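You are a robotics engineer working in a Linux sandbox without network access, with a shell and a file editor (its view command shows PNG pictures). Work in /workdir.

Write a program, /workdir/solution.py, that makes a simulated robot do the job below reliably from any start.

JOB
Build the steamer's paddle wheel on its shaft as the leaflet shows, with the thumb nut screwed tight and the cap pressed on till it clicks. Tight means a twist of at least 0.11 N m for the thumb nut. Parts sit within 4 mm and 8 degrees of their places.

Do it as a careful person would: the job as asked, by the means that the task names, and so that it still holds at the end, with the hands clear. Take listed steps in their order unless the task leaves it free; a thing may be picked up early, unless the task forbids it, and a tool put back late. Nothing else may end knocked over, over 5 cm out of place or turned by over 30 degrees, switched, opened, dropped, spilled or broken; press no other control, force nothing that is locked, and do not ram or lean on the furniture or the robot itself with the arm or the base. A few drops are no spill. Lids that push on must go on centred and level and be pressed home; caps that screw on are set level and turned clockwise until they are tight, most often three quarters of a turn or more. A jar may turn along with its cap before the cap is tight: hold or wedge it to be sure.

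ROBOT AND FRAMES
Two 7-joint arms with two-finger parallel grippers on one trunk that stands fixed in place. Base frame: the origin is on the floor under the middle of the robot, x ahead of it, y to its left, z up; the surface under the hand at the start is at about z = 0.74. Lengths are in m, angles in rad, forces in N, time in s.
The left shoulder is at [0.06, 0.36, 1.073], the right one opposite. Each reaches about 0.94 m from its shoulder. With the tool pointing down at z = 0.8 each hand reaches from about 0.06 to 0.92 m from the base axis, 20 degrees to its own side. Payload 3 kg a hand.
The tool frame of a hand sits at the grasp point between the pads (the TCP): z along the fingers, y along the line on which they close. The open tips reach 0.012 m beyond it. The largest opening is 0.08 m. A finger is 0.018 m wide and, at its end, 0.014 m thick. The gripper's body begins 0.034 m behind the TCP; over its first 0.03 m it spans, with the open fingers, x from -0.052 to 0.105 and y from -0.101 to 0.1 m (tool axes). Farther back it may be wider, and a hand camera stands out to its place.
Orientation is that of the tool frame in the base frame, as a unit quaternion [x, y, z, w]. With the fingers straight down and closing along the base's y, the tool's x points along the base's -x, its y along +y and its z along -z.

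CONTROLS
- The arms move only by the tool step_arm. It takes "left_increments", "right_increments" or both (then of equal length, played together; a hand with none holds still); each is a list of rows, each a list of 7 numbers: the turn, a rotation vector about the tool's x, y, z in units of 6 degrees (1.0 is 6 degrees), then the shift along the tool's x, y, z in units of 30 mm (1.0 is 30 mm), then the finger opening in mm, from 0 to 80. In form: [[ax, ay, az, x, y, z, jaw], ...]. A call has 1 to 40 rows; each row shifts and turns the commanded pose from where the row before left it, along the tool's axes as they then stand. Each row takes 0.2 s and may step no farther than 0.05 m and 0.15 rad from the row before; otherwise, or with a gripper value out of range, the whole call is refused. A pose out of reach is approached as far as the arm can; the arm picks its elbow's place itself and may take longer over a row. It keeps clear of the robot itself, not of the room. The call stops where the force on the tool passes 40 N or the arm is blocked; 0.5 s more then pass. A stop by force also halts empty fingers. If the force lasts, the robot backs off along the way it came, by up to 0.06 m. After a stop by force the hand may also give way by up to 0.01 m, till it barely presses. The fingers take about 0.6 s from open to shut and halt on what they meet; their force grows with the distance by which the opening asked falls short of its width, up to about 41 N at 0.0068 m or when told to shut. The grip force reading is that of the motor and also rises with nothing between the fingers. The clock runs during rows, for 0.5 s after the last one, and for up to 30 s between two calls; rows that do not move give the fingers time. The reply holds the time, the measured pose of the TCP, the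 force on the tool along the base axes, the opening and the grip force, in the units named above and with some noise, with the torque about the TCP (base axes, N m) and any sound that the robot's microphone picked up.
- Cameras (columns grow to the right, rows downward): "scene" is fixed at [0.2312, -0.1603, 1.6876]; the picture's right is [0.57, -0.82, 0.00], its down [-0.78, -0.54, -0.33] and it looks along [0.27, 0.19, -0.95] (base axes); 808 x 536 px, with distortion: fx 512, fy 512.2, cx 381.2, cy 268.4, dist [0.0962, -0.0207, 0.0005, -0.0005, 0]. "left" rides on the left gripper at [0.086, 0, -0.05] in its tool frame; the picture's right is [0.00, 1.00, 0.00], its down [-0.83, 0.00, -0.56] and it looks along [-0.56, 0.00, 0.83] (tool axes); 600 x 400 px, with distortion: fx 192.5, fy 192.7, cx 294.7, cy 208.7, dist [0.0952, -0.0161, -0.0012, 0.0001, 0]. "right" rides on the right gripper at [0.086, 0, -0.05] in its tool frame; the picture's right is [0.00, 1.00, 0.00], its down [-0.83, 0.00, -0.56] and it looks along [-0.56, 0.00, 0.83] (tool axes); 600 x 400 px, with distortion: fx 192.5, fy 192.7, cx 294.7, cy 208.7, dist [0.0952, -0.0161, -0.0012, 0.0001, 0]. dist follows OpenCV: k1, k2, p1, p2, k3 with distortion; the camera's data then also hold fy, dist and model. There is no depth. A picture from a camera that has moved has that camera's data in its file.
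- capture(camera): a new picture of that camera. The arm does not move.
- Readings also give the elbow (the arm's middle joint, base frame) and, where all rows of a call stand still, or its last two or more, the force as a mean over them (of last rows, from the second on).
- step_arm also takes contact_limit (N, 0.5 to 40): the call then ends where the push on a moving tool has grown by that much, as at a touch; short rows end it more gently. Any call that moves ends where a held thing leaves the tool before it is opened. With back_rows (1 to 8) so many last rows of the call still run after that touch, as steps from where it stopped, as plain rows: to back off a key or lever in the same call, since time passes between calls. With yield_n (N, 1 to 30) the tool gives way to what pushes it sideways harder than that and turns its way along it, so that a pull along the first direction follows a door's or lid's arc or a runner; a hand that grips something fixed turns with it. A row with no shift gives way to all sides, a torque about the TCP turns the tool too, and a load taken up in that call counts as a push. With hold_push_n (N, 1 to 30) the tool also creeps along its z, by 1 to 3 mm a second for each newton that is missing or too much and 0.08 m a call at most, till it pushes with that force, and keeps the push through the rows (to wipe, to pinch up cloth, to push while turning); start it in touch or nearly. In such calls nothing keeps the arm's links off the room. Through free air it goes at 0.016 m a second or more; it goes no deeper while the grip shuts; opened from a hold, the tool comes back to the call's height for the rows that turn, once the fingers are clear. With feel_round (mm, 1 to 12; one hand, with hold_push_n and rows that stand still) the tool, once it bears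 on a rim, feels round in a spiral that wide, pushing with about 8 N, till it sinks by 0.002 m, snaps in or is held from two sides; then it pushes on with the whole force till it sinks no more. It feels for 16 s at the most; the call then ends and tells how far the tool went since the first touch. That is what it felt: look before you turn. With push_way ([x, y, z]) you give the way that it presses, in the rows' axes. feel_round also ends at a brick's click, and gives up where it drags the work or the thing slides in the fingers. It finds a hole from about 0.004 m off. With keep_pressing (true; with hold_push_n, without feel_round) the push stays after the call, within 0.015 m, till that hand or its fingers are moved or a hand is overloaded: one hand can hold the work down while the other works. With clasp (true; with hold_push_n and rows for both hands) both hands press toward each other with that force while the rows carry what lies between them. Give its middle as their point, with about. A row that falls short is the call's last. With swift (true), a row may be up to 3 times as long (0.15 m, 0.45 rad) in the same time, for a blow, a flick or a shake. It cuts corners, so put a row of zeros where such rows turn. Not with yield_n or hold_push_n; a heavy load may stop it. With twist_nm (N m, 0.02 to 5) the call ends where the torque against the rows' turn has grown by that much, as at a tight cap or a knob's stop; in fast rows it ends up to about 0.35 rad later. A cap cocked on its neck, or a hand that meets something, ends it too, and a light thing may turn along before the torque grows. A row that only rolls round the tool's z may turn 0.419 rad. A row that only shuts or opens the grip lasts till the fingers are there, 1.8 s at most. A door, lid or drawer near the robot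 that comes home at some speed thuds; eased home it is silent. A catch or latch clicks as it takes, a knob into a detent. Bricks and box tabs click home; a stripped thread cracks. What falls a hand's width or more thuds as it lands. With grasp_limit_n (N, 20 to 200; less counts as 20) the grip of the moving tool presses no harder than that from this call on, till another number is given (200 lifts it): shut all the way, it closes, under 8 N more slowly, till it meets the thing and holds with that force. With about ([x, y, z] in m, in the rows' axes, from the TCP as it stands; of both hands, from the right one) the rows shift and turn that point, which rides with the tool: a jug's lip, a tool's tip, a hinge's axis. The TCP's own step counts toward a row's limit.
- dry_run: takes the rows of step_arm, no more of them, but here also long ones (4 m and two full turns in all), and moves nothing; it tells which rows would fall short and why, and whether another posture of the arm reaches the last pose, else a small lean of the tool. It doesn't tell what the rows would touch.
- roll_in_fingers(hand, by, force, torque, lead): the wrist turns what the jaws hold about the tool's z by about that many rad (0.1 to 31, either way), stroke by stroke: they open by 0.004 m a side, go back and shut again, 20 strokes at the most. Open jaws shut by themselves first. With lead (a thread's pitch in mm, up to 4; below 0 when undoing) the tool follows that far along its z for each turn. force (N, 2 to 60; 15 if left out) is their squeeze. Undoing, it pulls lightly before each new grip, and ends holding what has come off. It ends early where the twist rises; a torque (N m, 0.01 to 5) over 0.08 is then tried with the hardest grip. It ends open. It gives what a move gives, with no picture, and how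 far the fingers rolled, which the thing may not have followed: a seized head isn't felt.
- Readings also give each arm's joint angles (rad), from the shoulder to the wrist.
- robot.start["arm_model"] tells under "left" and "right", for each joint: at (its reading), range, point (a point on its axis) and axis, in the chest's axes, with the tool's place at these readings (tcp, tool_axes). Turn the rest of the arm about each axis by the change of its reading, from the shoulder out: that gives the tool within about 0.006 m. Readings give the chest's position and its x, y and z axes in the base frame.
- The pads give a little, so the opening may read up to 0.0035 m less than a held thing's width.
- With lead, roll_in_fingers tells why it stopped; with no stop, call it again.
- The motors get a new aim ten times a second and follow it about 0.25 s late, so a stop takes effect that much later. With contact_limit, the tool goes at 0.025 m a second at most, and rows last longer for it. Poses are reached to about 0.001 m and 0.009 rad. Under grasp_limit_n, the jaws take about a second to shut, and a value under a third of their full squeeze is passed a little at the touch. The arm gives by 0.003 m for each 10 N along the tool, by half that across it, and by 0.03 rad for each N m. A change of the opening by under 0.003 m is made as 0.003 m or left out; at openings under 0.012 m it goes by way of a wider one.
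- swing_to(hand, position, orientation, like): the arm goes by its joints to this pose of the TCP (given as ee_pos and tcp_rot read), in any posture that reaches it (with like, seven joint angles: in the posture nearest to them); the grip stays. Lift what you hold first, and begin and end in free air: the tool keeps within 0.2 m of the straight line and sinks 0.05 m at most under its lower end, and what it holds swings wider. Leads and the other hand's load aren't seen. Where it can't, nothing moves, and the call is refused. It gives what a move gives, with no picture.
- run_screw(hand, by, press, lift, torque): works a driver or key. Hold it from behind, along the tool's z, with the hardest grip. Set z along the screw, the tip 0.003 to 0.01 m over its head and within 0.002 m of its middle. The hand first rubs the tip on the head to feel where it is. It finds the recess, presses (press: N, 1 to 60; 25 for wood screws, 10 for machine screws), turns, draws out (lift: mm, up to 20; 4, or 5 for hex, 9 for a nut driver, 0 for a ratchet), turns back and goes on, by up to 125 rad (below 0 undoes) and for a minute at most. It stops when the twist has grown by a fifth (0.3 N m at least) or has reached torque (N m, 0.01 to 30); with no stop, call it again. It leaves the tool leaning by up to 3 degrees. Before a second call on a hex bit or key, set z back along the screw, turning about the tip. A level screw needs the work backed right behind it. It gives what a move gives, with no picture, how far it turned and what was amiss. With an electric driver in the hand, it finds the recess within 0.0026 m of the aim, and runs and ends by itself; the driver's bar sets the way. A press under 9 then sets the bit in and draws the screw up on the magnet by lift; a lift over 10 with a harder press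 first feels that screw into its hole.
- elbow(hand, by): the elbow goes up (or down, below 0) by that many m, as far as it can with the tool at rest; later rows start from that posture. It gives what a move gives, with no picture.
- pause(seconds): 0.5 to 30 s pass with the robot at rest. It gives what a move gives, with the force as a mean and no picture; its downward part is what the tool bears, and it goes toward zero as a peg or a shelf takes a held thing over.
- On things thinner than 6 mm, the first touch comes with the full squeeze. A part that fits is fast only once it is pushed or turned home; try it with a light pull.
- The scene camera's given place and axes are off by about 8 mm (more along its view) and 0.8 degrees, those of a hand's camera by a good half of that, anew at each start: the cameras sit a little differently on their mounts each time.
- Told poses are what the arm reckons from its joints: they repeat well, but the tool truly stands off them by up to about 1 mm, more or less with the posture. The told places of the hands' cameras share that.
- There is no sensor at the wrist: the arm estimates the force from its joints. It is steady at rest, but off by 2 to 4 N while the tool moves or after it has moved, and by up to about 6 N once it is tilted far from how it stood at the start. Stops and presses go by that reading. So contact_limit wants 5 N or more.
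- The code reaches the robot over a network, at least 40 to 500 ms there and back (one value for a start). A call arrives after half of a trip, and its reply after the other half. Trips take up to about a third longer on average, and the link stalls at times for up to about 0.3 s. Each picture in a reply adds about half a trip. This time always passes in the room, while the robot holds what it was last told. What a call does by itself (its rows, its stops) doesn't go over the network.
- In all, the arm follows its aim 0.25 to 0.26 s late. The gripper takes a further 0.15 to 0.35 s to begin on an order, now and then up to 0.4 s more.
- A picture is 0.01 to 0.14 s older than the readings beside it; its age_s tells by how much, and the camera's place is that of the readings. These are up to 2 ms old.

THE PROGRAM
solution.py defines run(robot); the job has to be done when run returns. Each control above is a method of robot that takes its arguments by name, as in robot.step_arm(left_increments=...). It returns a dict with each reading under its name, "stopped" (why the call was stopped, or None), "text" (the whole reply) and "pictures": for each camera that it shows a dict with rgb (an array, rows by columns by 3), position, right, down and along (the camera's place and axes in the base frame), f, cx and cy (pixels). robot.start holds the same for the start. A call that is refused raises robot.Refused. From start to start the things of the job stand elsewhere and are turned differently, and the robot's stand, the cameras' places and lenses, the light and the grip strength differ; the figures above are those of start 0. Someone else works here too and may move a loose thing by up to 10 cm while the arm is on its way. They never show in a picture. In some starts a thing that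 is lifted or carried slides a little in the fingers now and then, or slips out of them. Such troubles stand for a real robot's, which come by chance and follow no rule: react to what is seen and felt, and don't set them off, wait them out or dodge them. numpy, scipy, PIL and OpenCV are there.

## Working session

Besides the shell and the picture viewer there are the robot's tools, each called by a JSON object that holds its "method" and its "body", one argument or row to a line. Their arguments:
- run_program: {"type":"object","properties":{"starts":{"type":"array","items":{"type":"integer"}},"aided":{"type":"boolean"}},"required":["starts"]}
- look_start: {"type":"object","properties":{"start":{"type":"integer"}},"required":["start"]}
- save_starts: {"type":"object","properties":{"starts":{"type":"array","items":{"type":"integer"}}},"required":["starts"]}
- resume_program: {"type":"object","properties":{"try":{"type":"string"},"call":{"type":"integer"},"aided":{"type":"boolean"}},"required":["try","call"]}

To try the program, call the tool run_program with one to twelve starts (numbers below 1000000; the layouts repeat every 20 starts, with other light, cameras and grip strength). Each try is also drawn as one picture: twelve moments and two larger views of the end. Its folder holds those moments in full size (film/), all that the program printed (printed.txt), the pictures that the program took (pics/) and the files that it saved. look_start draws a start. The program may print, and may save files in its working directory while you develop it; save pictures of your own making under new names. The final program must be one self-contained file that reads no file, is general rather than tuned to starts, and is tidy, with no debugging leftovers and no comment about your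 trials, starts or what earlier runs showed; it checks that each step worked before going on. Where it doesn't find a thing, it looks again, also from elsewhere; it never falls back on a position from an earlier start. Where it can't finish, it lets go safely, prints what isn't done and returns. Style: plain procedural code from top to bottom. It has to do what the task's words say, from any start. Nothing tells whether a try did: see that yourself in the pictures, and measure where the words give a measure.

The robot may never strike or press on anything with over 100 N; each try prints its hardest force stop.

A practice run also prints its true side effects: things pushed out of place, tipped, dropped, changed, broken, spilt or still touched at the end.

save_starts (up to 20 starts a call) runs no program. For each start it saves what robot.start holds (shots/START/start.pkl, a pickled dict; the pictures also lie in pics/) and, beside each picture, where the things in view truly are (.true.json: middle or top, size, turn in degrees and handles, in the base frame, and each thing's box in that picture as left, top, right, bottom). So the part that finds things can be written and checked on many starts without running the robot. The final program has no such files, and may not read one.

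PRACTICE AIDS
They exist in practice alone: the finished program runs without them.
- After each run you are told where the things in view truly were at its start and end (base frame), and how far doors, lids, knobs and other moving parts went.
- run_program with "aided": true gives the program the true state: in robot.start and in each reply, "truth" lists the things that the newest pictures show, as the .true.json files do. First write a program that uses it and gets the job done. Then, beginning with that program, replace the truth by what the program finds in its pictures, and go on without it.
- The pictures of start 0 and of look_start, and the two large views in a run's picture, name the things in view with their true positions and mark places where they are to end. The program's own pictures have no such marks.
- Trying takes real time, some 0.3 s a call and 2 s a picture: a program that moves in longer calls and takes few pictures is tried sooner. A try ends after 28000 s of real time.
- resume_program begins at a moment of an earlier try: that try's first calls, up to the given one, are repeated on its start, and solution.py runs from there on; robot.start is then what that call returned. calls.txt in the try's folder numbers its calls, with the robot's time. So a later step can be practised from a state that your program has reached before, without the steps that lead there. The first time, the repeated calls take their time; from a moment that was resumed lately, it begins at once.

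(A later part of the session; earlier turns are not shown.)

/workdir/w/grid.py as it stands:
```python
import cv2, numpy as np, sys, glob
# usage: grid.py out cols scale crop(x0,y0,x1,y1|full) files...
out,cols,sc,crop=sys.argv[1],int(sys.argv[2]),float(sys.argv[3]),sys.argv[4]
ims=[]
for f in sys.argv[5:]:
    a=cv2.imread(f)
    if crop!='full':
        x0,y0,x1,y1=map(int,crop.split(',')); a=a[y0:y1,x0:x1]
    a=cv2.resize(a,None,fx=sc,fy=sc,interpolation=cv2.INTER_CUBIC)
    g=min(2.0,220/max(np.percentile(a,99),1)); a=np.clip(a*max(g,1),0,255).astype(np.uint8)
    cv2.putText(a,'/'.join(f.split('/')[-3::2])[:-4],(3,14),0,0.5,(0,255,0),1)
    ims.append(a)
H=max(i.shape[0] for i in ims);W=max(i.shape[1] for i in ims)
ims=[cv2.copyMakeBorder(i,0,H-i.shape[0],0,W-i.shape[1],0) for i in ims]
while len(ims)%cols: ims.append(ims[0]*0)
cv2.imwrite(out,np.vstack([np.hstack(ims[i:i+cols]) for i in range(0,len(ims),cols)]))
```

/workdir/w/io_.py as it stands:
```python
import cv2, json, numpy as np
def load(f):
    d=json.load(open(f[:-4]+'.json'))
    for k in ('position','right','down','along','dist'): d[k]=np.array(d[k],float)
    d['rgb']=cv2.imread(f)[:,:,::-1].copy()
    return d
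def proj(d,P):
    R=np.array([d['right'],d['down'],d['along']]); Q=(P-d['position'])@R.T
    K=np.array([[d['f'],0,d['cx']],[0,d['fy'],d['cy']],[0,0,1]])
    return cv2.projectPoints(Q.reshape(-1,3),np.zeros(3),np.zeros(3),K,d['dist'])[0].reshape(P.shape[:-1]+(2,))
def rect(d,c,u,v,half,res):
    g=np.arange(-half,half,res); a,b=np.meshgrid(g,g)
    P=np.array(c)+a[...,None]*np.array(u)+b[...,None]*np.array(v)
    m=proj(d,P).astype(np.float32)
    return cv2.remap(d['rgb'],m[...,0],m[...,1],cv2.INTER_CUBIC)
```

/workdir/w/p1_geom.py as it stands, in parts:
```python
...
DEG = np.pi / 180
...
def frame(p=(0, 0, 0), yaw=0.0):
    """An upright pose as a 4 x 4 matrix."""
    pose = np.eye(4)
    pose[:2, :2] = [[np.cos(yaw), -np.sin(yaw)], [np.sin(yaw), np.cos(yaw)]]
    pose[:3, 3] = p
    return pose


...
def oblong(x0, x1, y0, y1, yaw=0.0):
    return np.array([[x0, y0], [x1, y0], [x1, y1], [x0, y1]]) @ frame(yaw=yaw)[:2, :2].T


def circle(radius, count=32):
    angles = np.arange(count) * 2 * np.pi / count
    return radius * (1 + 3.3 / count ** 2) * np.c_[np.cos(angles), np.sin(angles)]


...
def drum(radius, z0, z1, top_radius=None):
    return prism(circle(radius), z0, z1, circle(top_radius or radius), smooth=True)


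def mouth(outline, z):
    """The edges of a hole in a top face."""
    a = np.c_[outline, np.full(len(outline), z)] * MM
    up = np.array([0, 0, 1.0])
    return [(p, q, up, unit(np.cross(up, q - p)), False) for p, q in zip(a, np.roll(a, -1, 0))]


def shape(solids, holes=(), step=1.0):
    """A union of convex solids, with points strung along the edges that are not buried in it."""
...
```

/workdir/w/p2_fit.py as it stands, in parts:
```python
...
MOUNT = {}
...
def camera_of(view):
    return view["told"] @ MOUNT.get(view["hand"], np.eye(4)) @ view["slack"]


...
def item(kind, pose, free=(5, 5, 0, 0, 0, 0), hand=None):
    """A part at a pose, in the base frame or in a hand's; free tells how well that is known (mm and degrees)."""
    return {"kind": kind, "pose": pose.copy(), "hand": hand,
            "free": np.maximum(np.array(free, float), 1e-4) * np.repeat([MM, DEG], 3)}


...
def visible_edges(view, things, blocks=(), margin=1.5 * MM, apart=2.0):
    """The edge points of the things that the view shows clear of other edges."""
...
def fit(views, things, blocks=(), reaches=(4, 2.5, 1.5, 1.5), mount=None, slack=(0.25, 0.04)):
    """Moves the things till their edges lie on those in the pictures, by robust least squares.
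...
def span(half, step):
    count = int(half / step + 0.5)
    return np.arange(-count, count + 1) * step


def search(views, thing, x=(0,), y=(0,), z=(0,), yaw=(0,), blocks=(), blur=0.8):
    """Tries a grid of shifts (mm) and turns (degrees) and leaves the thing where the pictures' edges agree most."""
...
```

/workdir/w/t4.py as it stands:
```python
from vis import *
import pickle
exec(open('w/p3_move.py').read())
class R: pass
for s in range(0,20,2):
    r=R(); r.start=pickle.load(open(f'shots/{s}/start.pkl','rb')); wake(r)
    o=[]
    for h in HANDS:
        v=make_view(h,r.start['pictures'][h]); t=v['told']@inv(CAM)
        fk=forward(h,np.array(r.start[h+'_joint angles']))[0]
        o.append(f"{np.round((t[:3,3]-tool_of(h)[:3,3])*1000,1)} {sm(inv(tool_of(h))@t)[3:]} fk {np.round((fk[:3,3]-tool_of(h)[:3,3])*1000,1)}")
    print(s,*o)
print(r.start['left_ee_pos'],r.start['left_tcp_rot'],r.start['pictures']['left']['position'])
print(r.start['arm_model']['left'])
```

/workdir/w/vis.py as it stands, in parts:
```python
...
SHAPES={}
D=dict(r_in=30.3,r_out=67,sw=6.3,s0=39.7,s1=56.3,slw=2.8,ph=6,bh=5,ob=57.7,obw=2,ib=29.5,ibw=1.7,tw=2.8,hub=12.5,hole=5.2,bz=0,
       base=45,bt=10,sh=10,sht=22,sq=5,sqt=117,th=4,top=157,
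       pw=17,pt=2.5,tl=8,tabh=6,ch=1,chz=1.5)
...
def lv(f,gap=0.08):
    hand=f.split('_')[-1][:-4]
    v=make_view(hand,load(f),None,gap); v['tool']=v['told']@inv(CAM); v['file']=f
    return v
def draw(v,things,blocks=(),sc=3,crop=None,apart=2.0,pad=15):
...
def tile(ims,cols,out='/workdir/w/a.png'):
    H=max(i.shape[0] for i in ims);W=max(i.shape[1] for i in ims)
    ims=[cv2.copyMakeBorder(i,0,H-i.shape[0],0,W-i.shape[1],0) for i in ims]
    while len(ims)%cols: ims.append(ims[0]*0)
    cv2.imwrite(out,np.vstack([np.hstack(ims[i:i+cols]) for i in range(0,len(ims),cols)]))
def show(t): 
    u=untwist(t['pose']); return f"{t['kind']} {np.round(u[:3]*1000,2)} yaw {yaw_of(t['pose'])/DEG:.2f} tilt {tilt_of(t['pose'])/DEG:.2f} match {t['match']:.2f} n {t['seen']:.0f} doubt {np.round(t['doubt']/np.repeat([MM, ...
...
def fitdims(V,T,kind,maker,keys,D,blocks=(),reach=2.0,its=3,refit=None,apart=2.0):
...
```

View /workdir/w/a.png

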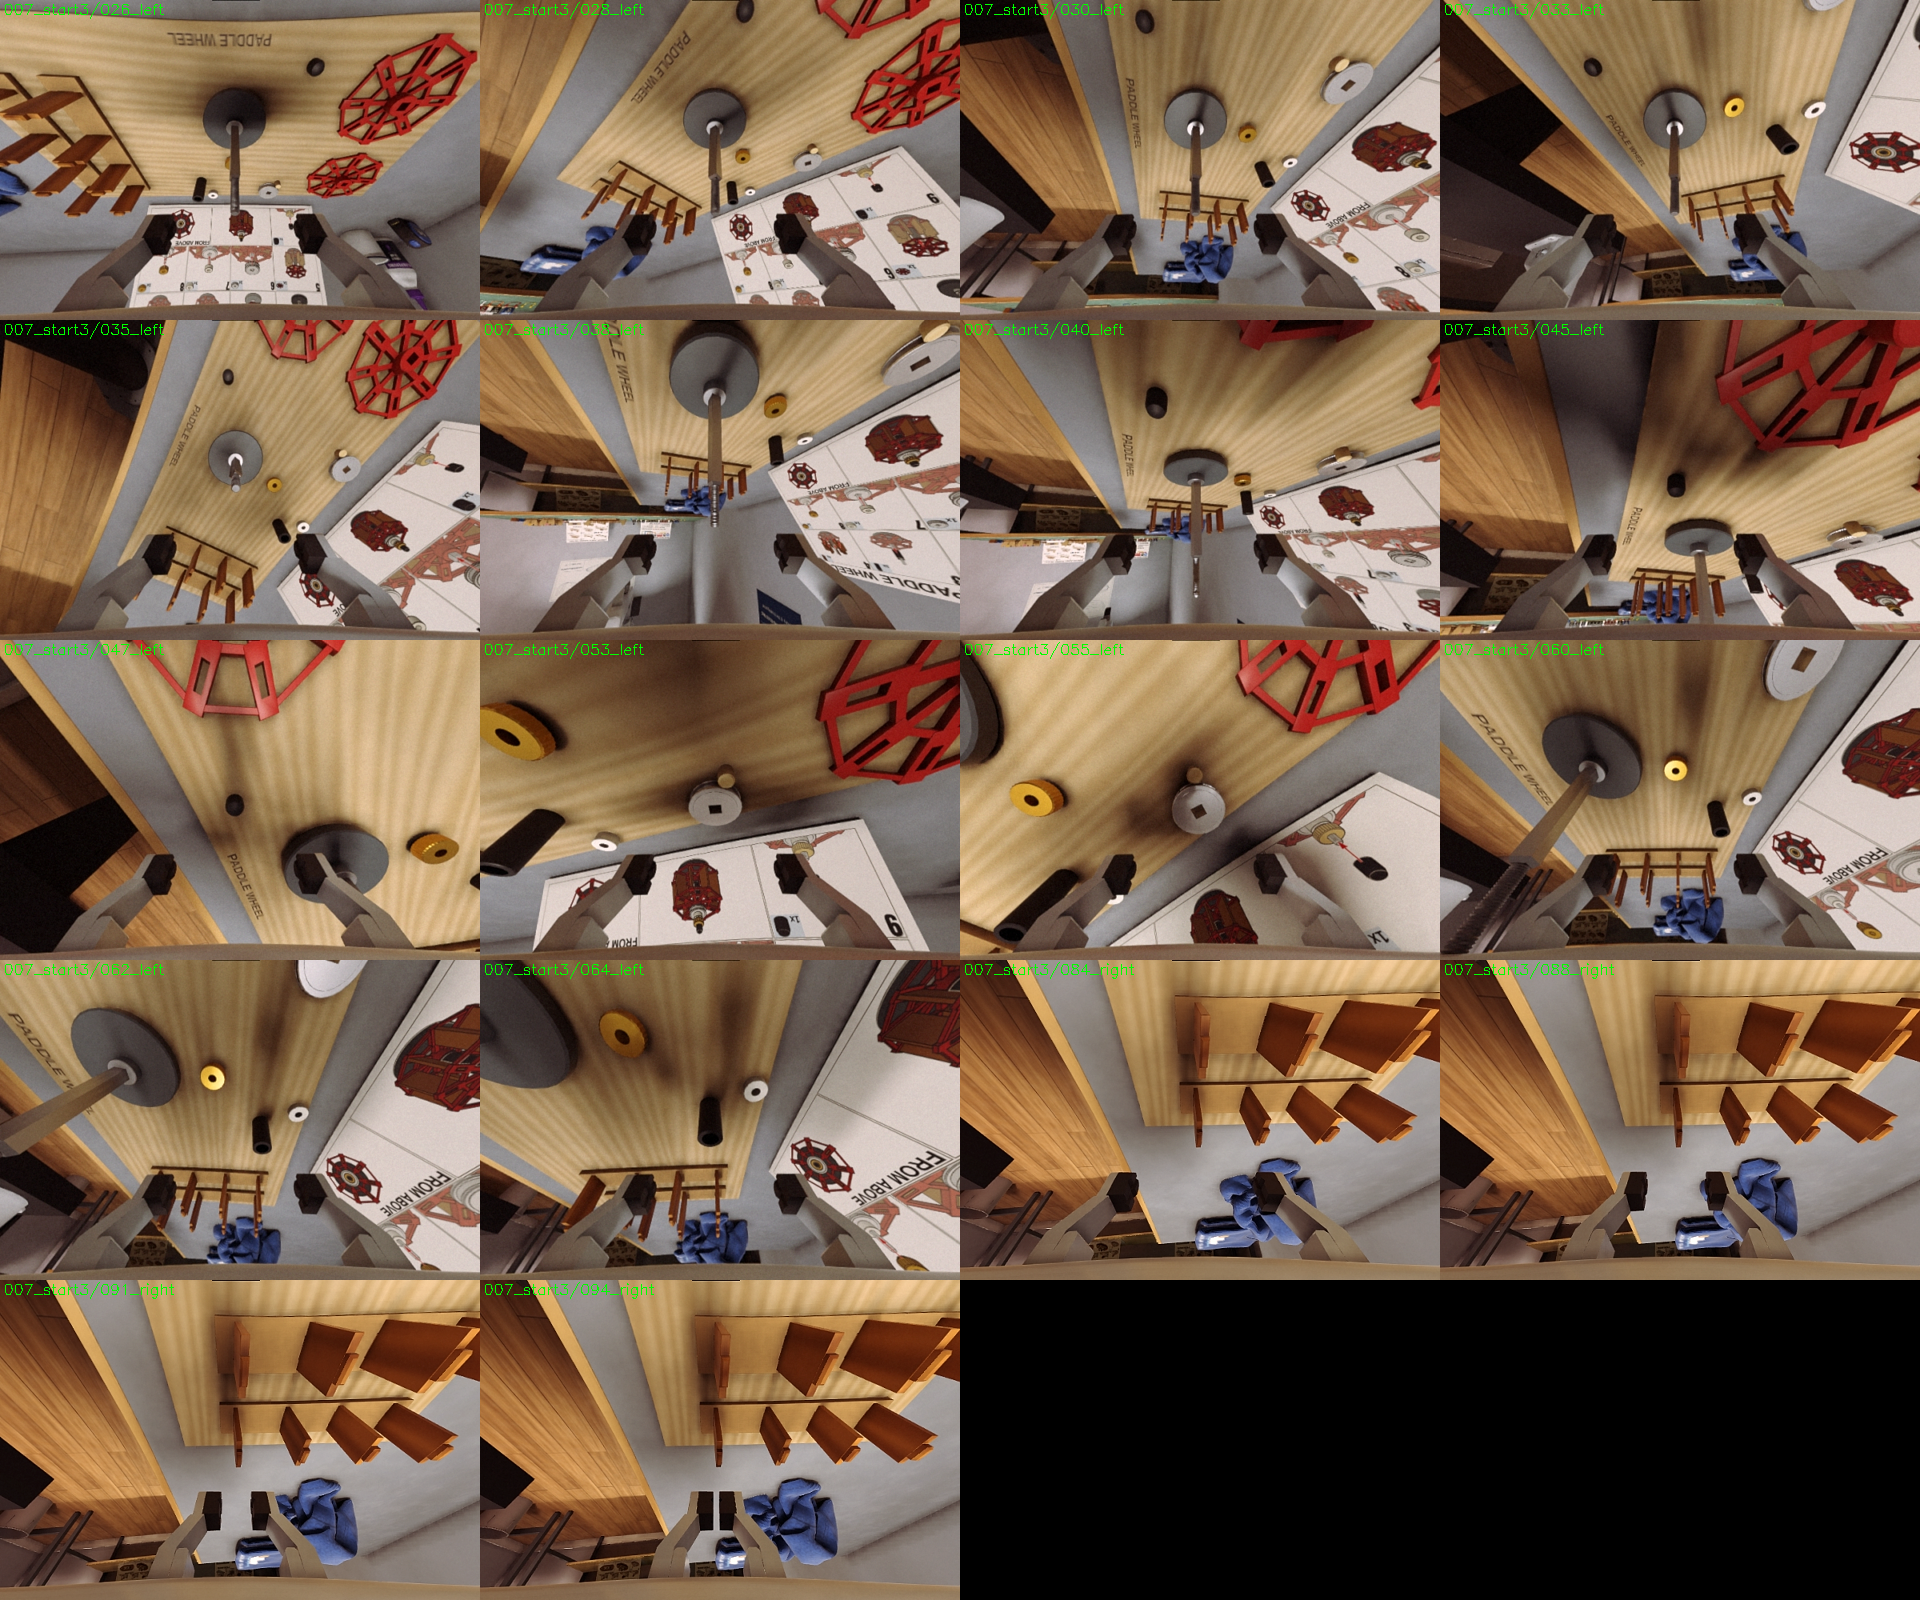

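```bash
cd /workdir; python3 - <<'E'
import json,glob,numpy as np
for s in range(20):
    T={}
    for f in glob.glob(f'shots/{s}/pics/*.true.json'):
        for t in json.load(open(f))['things']: T[(t['name'],tuple(t['centre']))]=t
    print(s,{t['foot_top_z'][0] for t in T.values() if t['name'] in('wheel shaft stand','wheel rim','shaft cap')},end=' ')
    if s in(0,1): print({t['name']:(t['size'],t['foot_top_z']) for t in T.values()})
E
python3 w/grid.py w/a.png 3 5 20,130,140,250 runs/007_start3/pics/055_left.png; python3 w/grid.py w/b.png 3 5 240,140,360,260 runs/007_start3/pics/0{53,55,45,47,64,62}_left.png;python3 w/grid.py w/a.png 3 5 0,70,130,200 runs/007_start3/pics/0{53,55}_left.png; python3 w/grid.py w/c.png 3 5 480,200,600,320 runs/007_start3/pics/0{45,47}_left.png; python3 -c "
import cv2,numpy as np
a,b,c=[cv2.imread('w/'+x+'.png') for x in 'abc']
W=max(i.shape[1] for i in (a,b,c))
cv2.imwrite('w/a.png',np.vstack([cv2.copyMakeBorder(i,0,0,0,W-i.shape[1],0) for i in (a,b,c)]))"
```

```text
0 {0.749} {'wheel shaft stand': ([0.09, 0.09, 0.157], [0.749, 0.906]), 'wheel rim': ([0.134, 0.134, 0.018], [0.749, 0.767]), 'spacer sleeve': ([0.022, 0.022, 0.048], [0.749, 0.797]), 'paddle board': ([0.034, 0.005, 0.072], [0.751, 0.823]), 'belt pulley': ([0.044, 0.044, 0.012], [0.749, 0.761]), 'thrust collar': ([0.022, 0.022, 0.01], [0.749, 0.759]), 'thumb nut': ([0.026, 0.026, 0.014], [0.749, 0.763]), 'shaft cap': ([0.016, 0.016, 0.016], [0.749, 0.764])}
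1 {0.749} {'wheel shaft stand': ([0.09, 0.09, 0.157], [0.749, 0.906]), 'wheel rim': ([0.134, 0.134, 0.018], [0.749, 0.767]), 'spacer sleeve': ([0.022, 0.022, 0.048], [0.749, 0.797]), 'paddle board': ([0.034, 0.005, 0.072], [0.751, 0.823]), 'belt pulley': ([0.044, 0.044, 0.012], [0.749, 0.761]), 'thrust collar': ([0.022, 0.022, 0.01], [0.749, 0.759]), 'thumb nut': ([0.026, 0.026, 0.014], [0.749, 0.763]), 'shaft cap': ([0.016, 0.016, 0.016], [0.749, 0.764])}
2 {0.749} 3 {0.749} 4 {0.749} 5 {0.749} 6 {0.749} 7 {0.749} 8 {0.749} 9 {0.749} 10 {0.749} 11 {0.749} 12 {0.749} 13 {0.749} 14 {0.749} 15 {0.749} 16 {0.749} 17 {0.749} 18 {0.749} 19 {0.749} 
```

View /workdir/w/a.png

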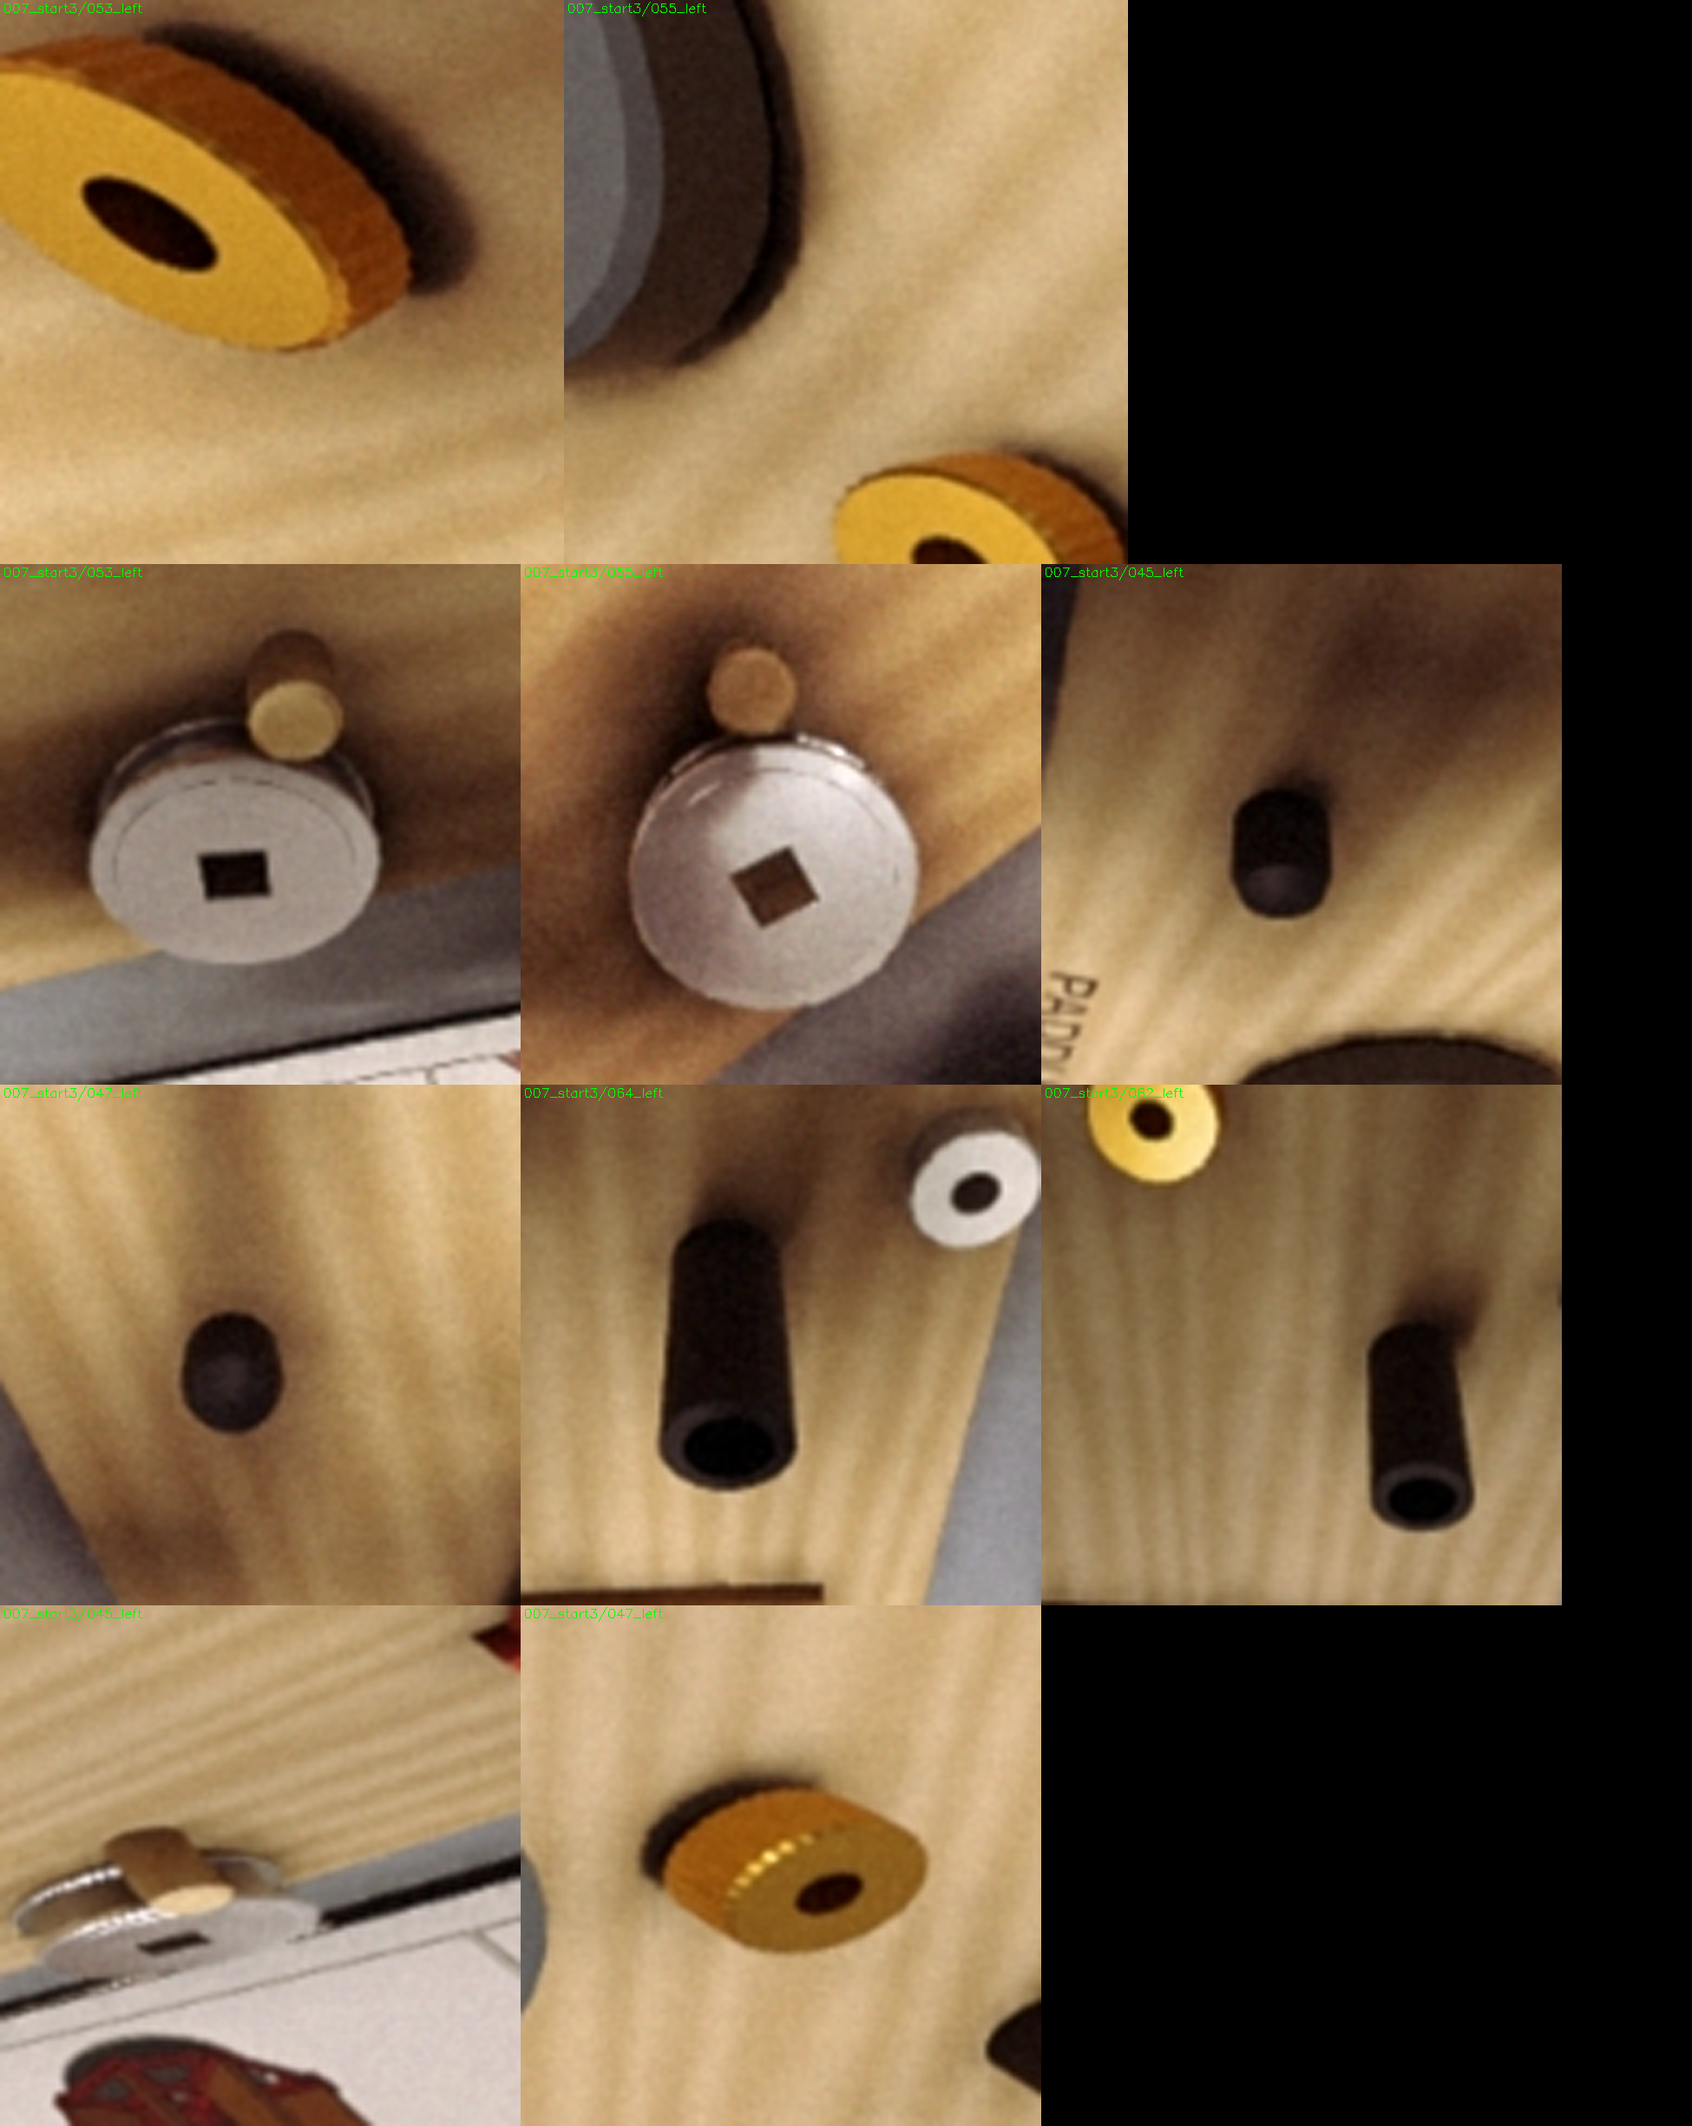

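```bash
cd /workdir; cat w/t2.py | head -40; python3 -c "
import pickle;print(pickle.load(open('w/mount7.pkl','rb')))"; python3 - <<'E'
import json,glob
T={}
for f in glob.glob('shots/3/pics/*.true.json'):
    for t in json.load(open(f))['things']: T[(t['name'],tuple(t['centre']))]=t['yaw']
print(T)
E
```

```text
from vis import *
import time,glob,pickle
F=sorted(glob.glob('runs/007_start3/pics/*_left.png'))[1:]
VV=[lv(f) for f in F]
MOUNT.update(pickle.load(open('w/mount7.pkl','rb')))
V=VV[8:15]
D.update(bt=14,sh=12,sht=26,sq=4.9,sqt=122,th=3.7,top=157); SHAPES['stand']=stand(D)
T=[item('stand',frame((.5695,-.02,.7486),83*DEG),(5,5,0,0,0,3))]
def refit(): fit(V,T,reaches=(2.5,1.5,))
fitdims(V,T,'stand',stand,'base bt sh sht sq sqt th top'.split(),D,its=5,refit=refit,reach=2)
print(show(T[0]))
for v in V: print(sm(v['slack']),round(v['bias'],2))
tile([draw(v,T,sc=4,crop=(250,75,340,360)) for v in [V[i] for i in (0,2,4,5,6)]],5)
{'left': array([[ 9.99977629e-01, -5.83867572e-03,  3.26370716e-03,
         5.34767808e-04],
       [ 5.84131589e-03,  9.99982619e-01, -8.00001125e-04,
         1.21974061e-03],
       [-3.25897949e-03,  8.19047573e-04,  9.99994354e-01,
        -4.71225179e-03],
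       [ 0.00000000e+00,  0.00000000e+00,  0.00000000e+00,
         1.00000000e+00]])}
{('wheel shaft stand', (0.569, -0.021, 0.827)): 83.0, ('wheel rim', (0.547, 0.192, 0.758)): -90.0, ('wheel rim', (0.701, 0.197, 0.758)): -6.0, ('spacer sleeve', (0.708, -0.092, 0.773)): -114.0, ('paddle board', (0.535, -0.226, 0.787)): -90.0, ('paddle board', (0.595, -0.226, 0.787)): -90.0, ('paddle board', (0.655, -0.226, 0.787)): -90.0, ('paddle board', (0.715, -0.226, 0.787)): -90.0, ('paddle board', (0.535, -0.298, 0.787)): -90.0, ('paddle board', (0.595, -0.298, 0.787)): -90.0, ('paddle board', (0.655, -0.298, 0.787)): -90.0, ('paddle board', (0.715, -0.298, 0.787)): -90.0, ('belt pulley', (0.739, 0.055, 0.755)): -14.0, ('thrust collar', (0.751, -0.071, 0.754)): -29.0, ('thumb nut', (0.652, -0.026, 0.756)): -105.0, ('shaft cap', (0.503, 0.073, 0.757)): 127.0}
```

```bash
cd /workdir; cat > w/t5.py <<'E'
from vis import *
import glob,pickle
F=sorted(glob.glob('runs/007_start3/pics/*_left.png'))[1:]
VV=[lv(f) for f in F][8:]
MOUNT.update(pickle.load(open('w/mount7.pkl','rb')))
mk={
'sleeve':(lambda D:shape([drum(D['r'],0,D['h'])],mouth(circle(D['b']),D['h'])),dict(r=11,h=48,b=7.5),(.708,-.092),0),
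'pulley':(lambda D:shape([drum(D['r'],0,D['f']),drum(D['g'],D['f'],D['h']-D['f']),drum(D['r'],D['h']-D['f'],D['h'])],mouth(oblong(-D['b'],D['b'],-D['b'],D['b']),D['h'])),dict(r=22,h=12,b=5.2,f=1.5,g=18),(.739,.055),-14),
'collar':(lambda D:shape([drum(D['r'],0,D['h'])],mouth(circle(D['b']),D['h'])),dict(r=11,h=10,b=4.2),(.751,-.071),0),
'nut':(lambda D:shape([drum(D['fr'],0,D['f']),drum(D['r'],D['f'],D['h']-D['c']),drum(D['r'],D['h']-D['c'],D['h'],D['r']-D['c'])],mouth(circle(D['b']),D['h'])),dict(r=13,h=14,b=4.2,f=3,fr=9,c=1),(.652,-.026),0),
'cap':(lambda D:shape([drum(D['r'],0,D['f']),drum(D['r'],D['f'],D['h'],D['t'])]),dict(r=8,h=15.5,f=12.5,t=5.5),(.503,.073),0),
'peg':(lambda D:shape([drum(D['r'],0,D['h'])]),dict(r=6,h=20),(.724,.081),0),
}
ims=[]
for k,(m,d,p,y) in mk.items():
    SHAPES[k]=m(d); t=item(k,frame((*p,.7486),y*DEG),(3,3,0,0,0,5*(k=='pulley')))
    V=[v for v in VV if len(visible_edges(v,[t])['uv'])>20 and np.linalg.norm(camera_of(v)[:3,3]-t['pose'][:3,3])<0.24]
    print(k,len(V),search(V,t,span(5,1),span(5,1)))
    def refit(): fit(V,[t],reaches=(2.5,1.5,),slack=(0.5,0.1))
    fitdims(V,[t],k,m,list(d),d,its=3,refit=refit,reach=2,apart=1.5); print(show(t))
    V.sort(key=lambda v:np.linalg.norm(camera_of(v)[:3,3]-t['pose'][:3,3]))
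    ims+=[draw(v,[t],sc=300,apart=0,pad=8) for v in (V+V)[:5]]
tile(ims,5)
E
python3 w/t5.py
```

```text
sleeve 5 0.6460237999538555
{'r': 11.0, 'h': 47.94, 'b': 7.34} mad 0.106
{'r': 11.0, 'h': 47.92, 'b': 7.33} mad 0.104
{'r': 11.0, 'h': 47.91, 'b': 7.33} mad 0.102
sleeve [708.89 -91.32 748.6 ] yaw 0.00 tilt 0.00 match 0.93 n 1010 doubt [0.27 0.38 0.   0.   0.   0.  ]
pulley 4 0.5325023769408224
{'r': 21.91, 'h': 12.08, 'b': 5.04, 'f': 1.12, 'g': 18.0} mad 0.217
{'r': 21.86, 'h': 12.08, 'b': 5.0, 'f': 1.05, 'g': 18.0} mad 0.214
{'r': 21.82, 'h': 12.08, 'b': 4.98, 'f': 1.05, 'g': 18.0} mad 0.215
pulley [739.8   56.35 748.6 ] yaw -13.83 tilt 0.00 match 0.87 n 1076 doubt [0.3  0.28 0.   0.   0.   0.72]
collar 4 0.5899641902980775
{'r': 10.86, 'h': 9.94, 'b': 4.0} mad 0.224
{'r': 10.83, 'h': 9.9, 'b': 4.0} mad 0.153
{'r': 10.82, 'h': 9.88, 'b': 4.01} mad 0.15
collar [751.93 -69.71 748.6 ] yaw -0.00 tilt 0.00 match 0.97 n 549 doubt [0.34 0.38 0.   0.   0.   0.  ]
nut 6 0.5075740915885709
{'r': 13.03, 'h': 13.93, 'b': 4.16, 'f': 4.47, 'fr': 8.74, 'c': 0.87} mad 0.251
{'r': 13.06, 'h': 13.91, 'b': 4.14, 'f': 4.59, 'fr': 8.65, 'c': 0.85} mad 0.185
{'r': 13.08, 'h': 13.91, 'b': 4.13, 'f': 4.61, 'fr': 8.62, 'c': 0.84} mad 0.173
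nut [652.72 -24.73 748.6 ] yaw -0.00 tilt 0.00 match 0.91 n 1692 doubt [0.25 0.25 0.   0.   0.   0.  ]
cap 5 0.44570966868647144
{'r': 8.0, 'h': 15.13, 'f': 12.08, 't': 5.97} mad 0.202
{'r': 8.01, 'h': 14.94, 'f': 11.65, 't': 6.27} mad 0.152
{'r': 8.01, 'h': 14.92, 'f': 11.36, 't': 6.38} mad 0.145
cap [503.66  73.98 748.6 ] yaw 0.00 tilt 0.00 match 0.74 n 726 doubt [0.27 0.29 0.   0.   0.   0.  ]
peg 2 0.0286453745208625
{'r': 6.19, 'h': 19.81} mad 0.679
{'r': 6.28, 'h': 19.8} mad 0.557
{'r': 6.34, 'h': 19.76} mad 0.594
peg [726.76  84.4  748.6 ] yaw 0.00 tilt 0.00 match 0.35 n 220 doubt [0.46 0.4  0.   0.   0.   0.  ]
```

View /workdir/w/a.png

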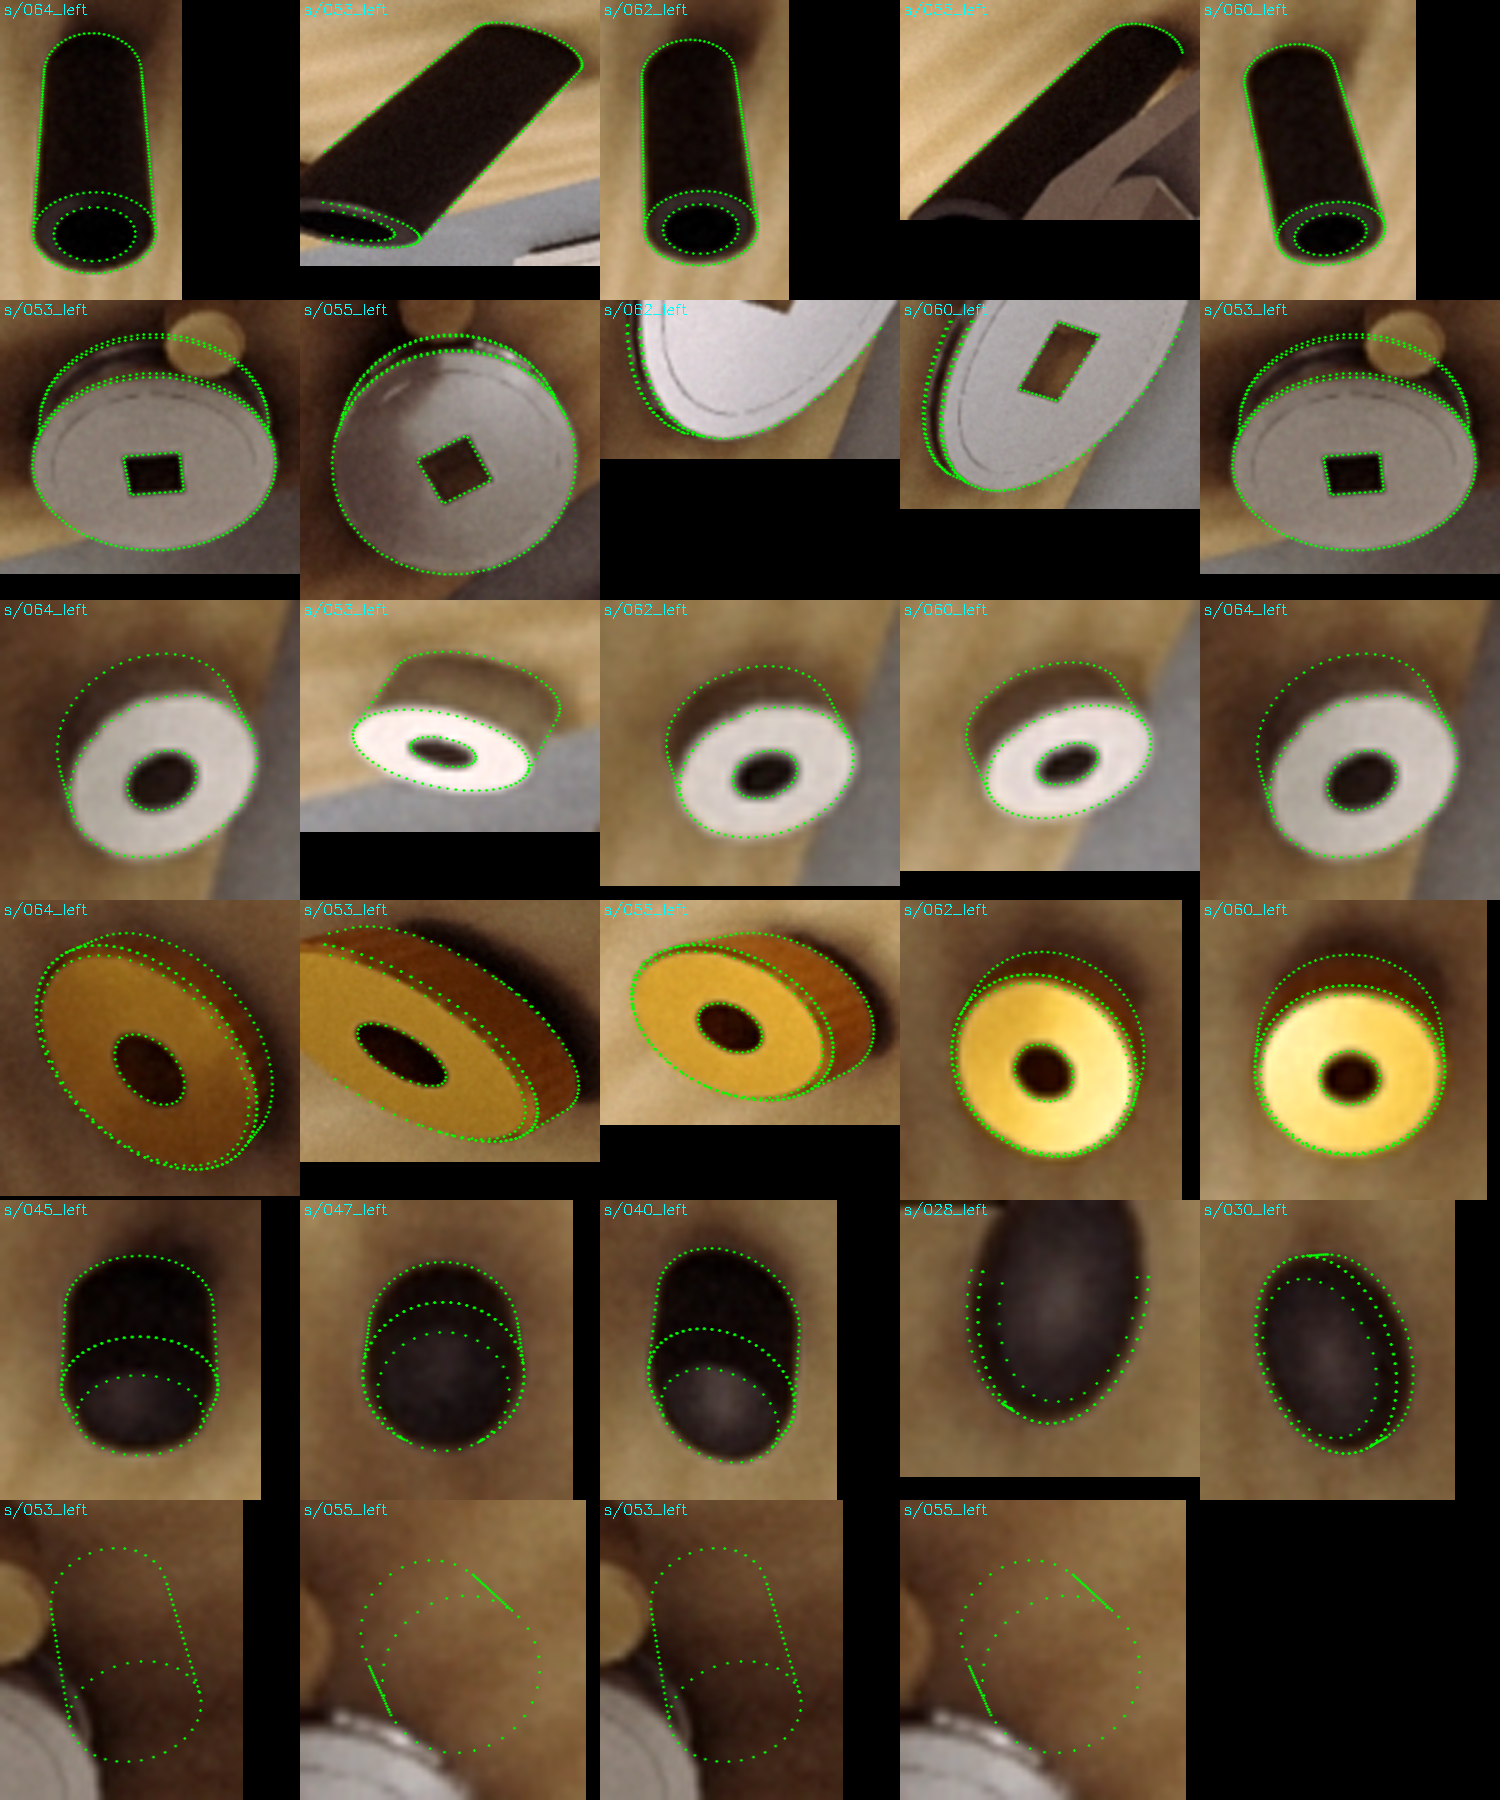

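```bash
cd /workdir; sed -i 's/range(0,20,2)/(0,1,3)/' w/t4.py; python3 w/t4.py | head -3; cat >> w/t5.py <<'E'
m,d,p,y=mk['peg']; d=dict(r=6,h=20); SHAPES['peg']=m(d); t=item('peg',frame((.73,.075,.7486)),(3,3,0,0,0,0))
V=[v for v in VV if len(visible_edges(v,[t])['uv'])>5]
print(search(V,t,span(20,1),span(20,1)))
def refit(): fit(V,[t],reaches=(2.5,1.5,),slack=(0.5,0.1))
fitdims(V,[t],'peg',m,list(d),d,its=3,refit=refit,reach=2,apart=1.5); print(show(t))
E
python3 w/t5.py | tail -5
```

```text
0 [-0.6  0.9  0. ] [-0.06  0.   -0.02] fk [-0.4 -0.3  0.2] [-0.1 -0.7  0.1] [-0.07 -0.11 -0.07] fk [-0.2  0.3 -0.2]
1 [-1.2 -0.2  0.1] [0.06 0.07 0.08] fk [ 0.3 -0.  -0.1] [ 0.7 -0.3  0.1] [ 0.04 -0.02 -0.02] fk [ 0.2 -0.4  0.6]
3 [ 0.3  1.  -0.1] [ 0.09 -0.   -0.07] fk [-0.5 -0.2 -0.5] [-0.7 -0.9 -0. ] [ 0.09  0.03 -0.13] fk [0.1 0.4 0. ]
0.19598610483030743
{'r': 5.93, 'h': 19.86} mad 0.451
{'r': 5.91, 'h': 19.76} mad 0.391
{'r': 5.91, 'h': 19.72} mad 0.377
peg [715.35  73.34 748.6 ] yaw 0.00 tilt 0.00 match 0.59 n 756 doubt [0.3  0.23 0.   0.   0.   0.  ]
```

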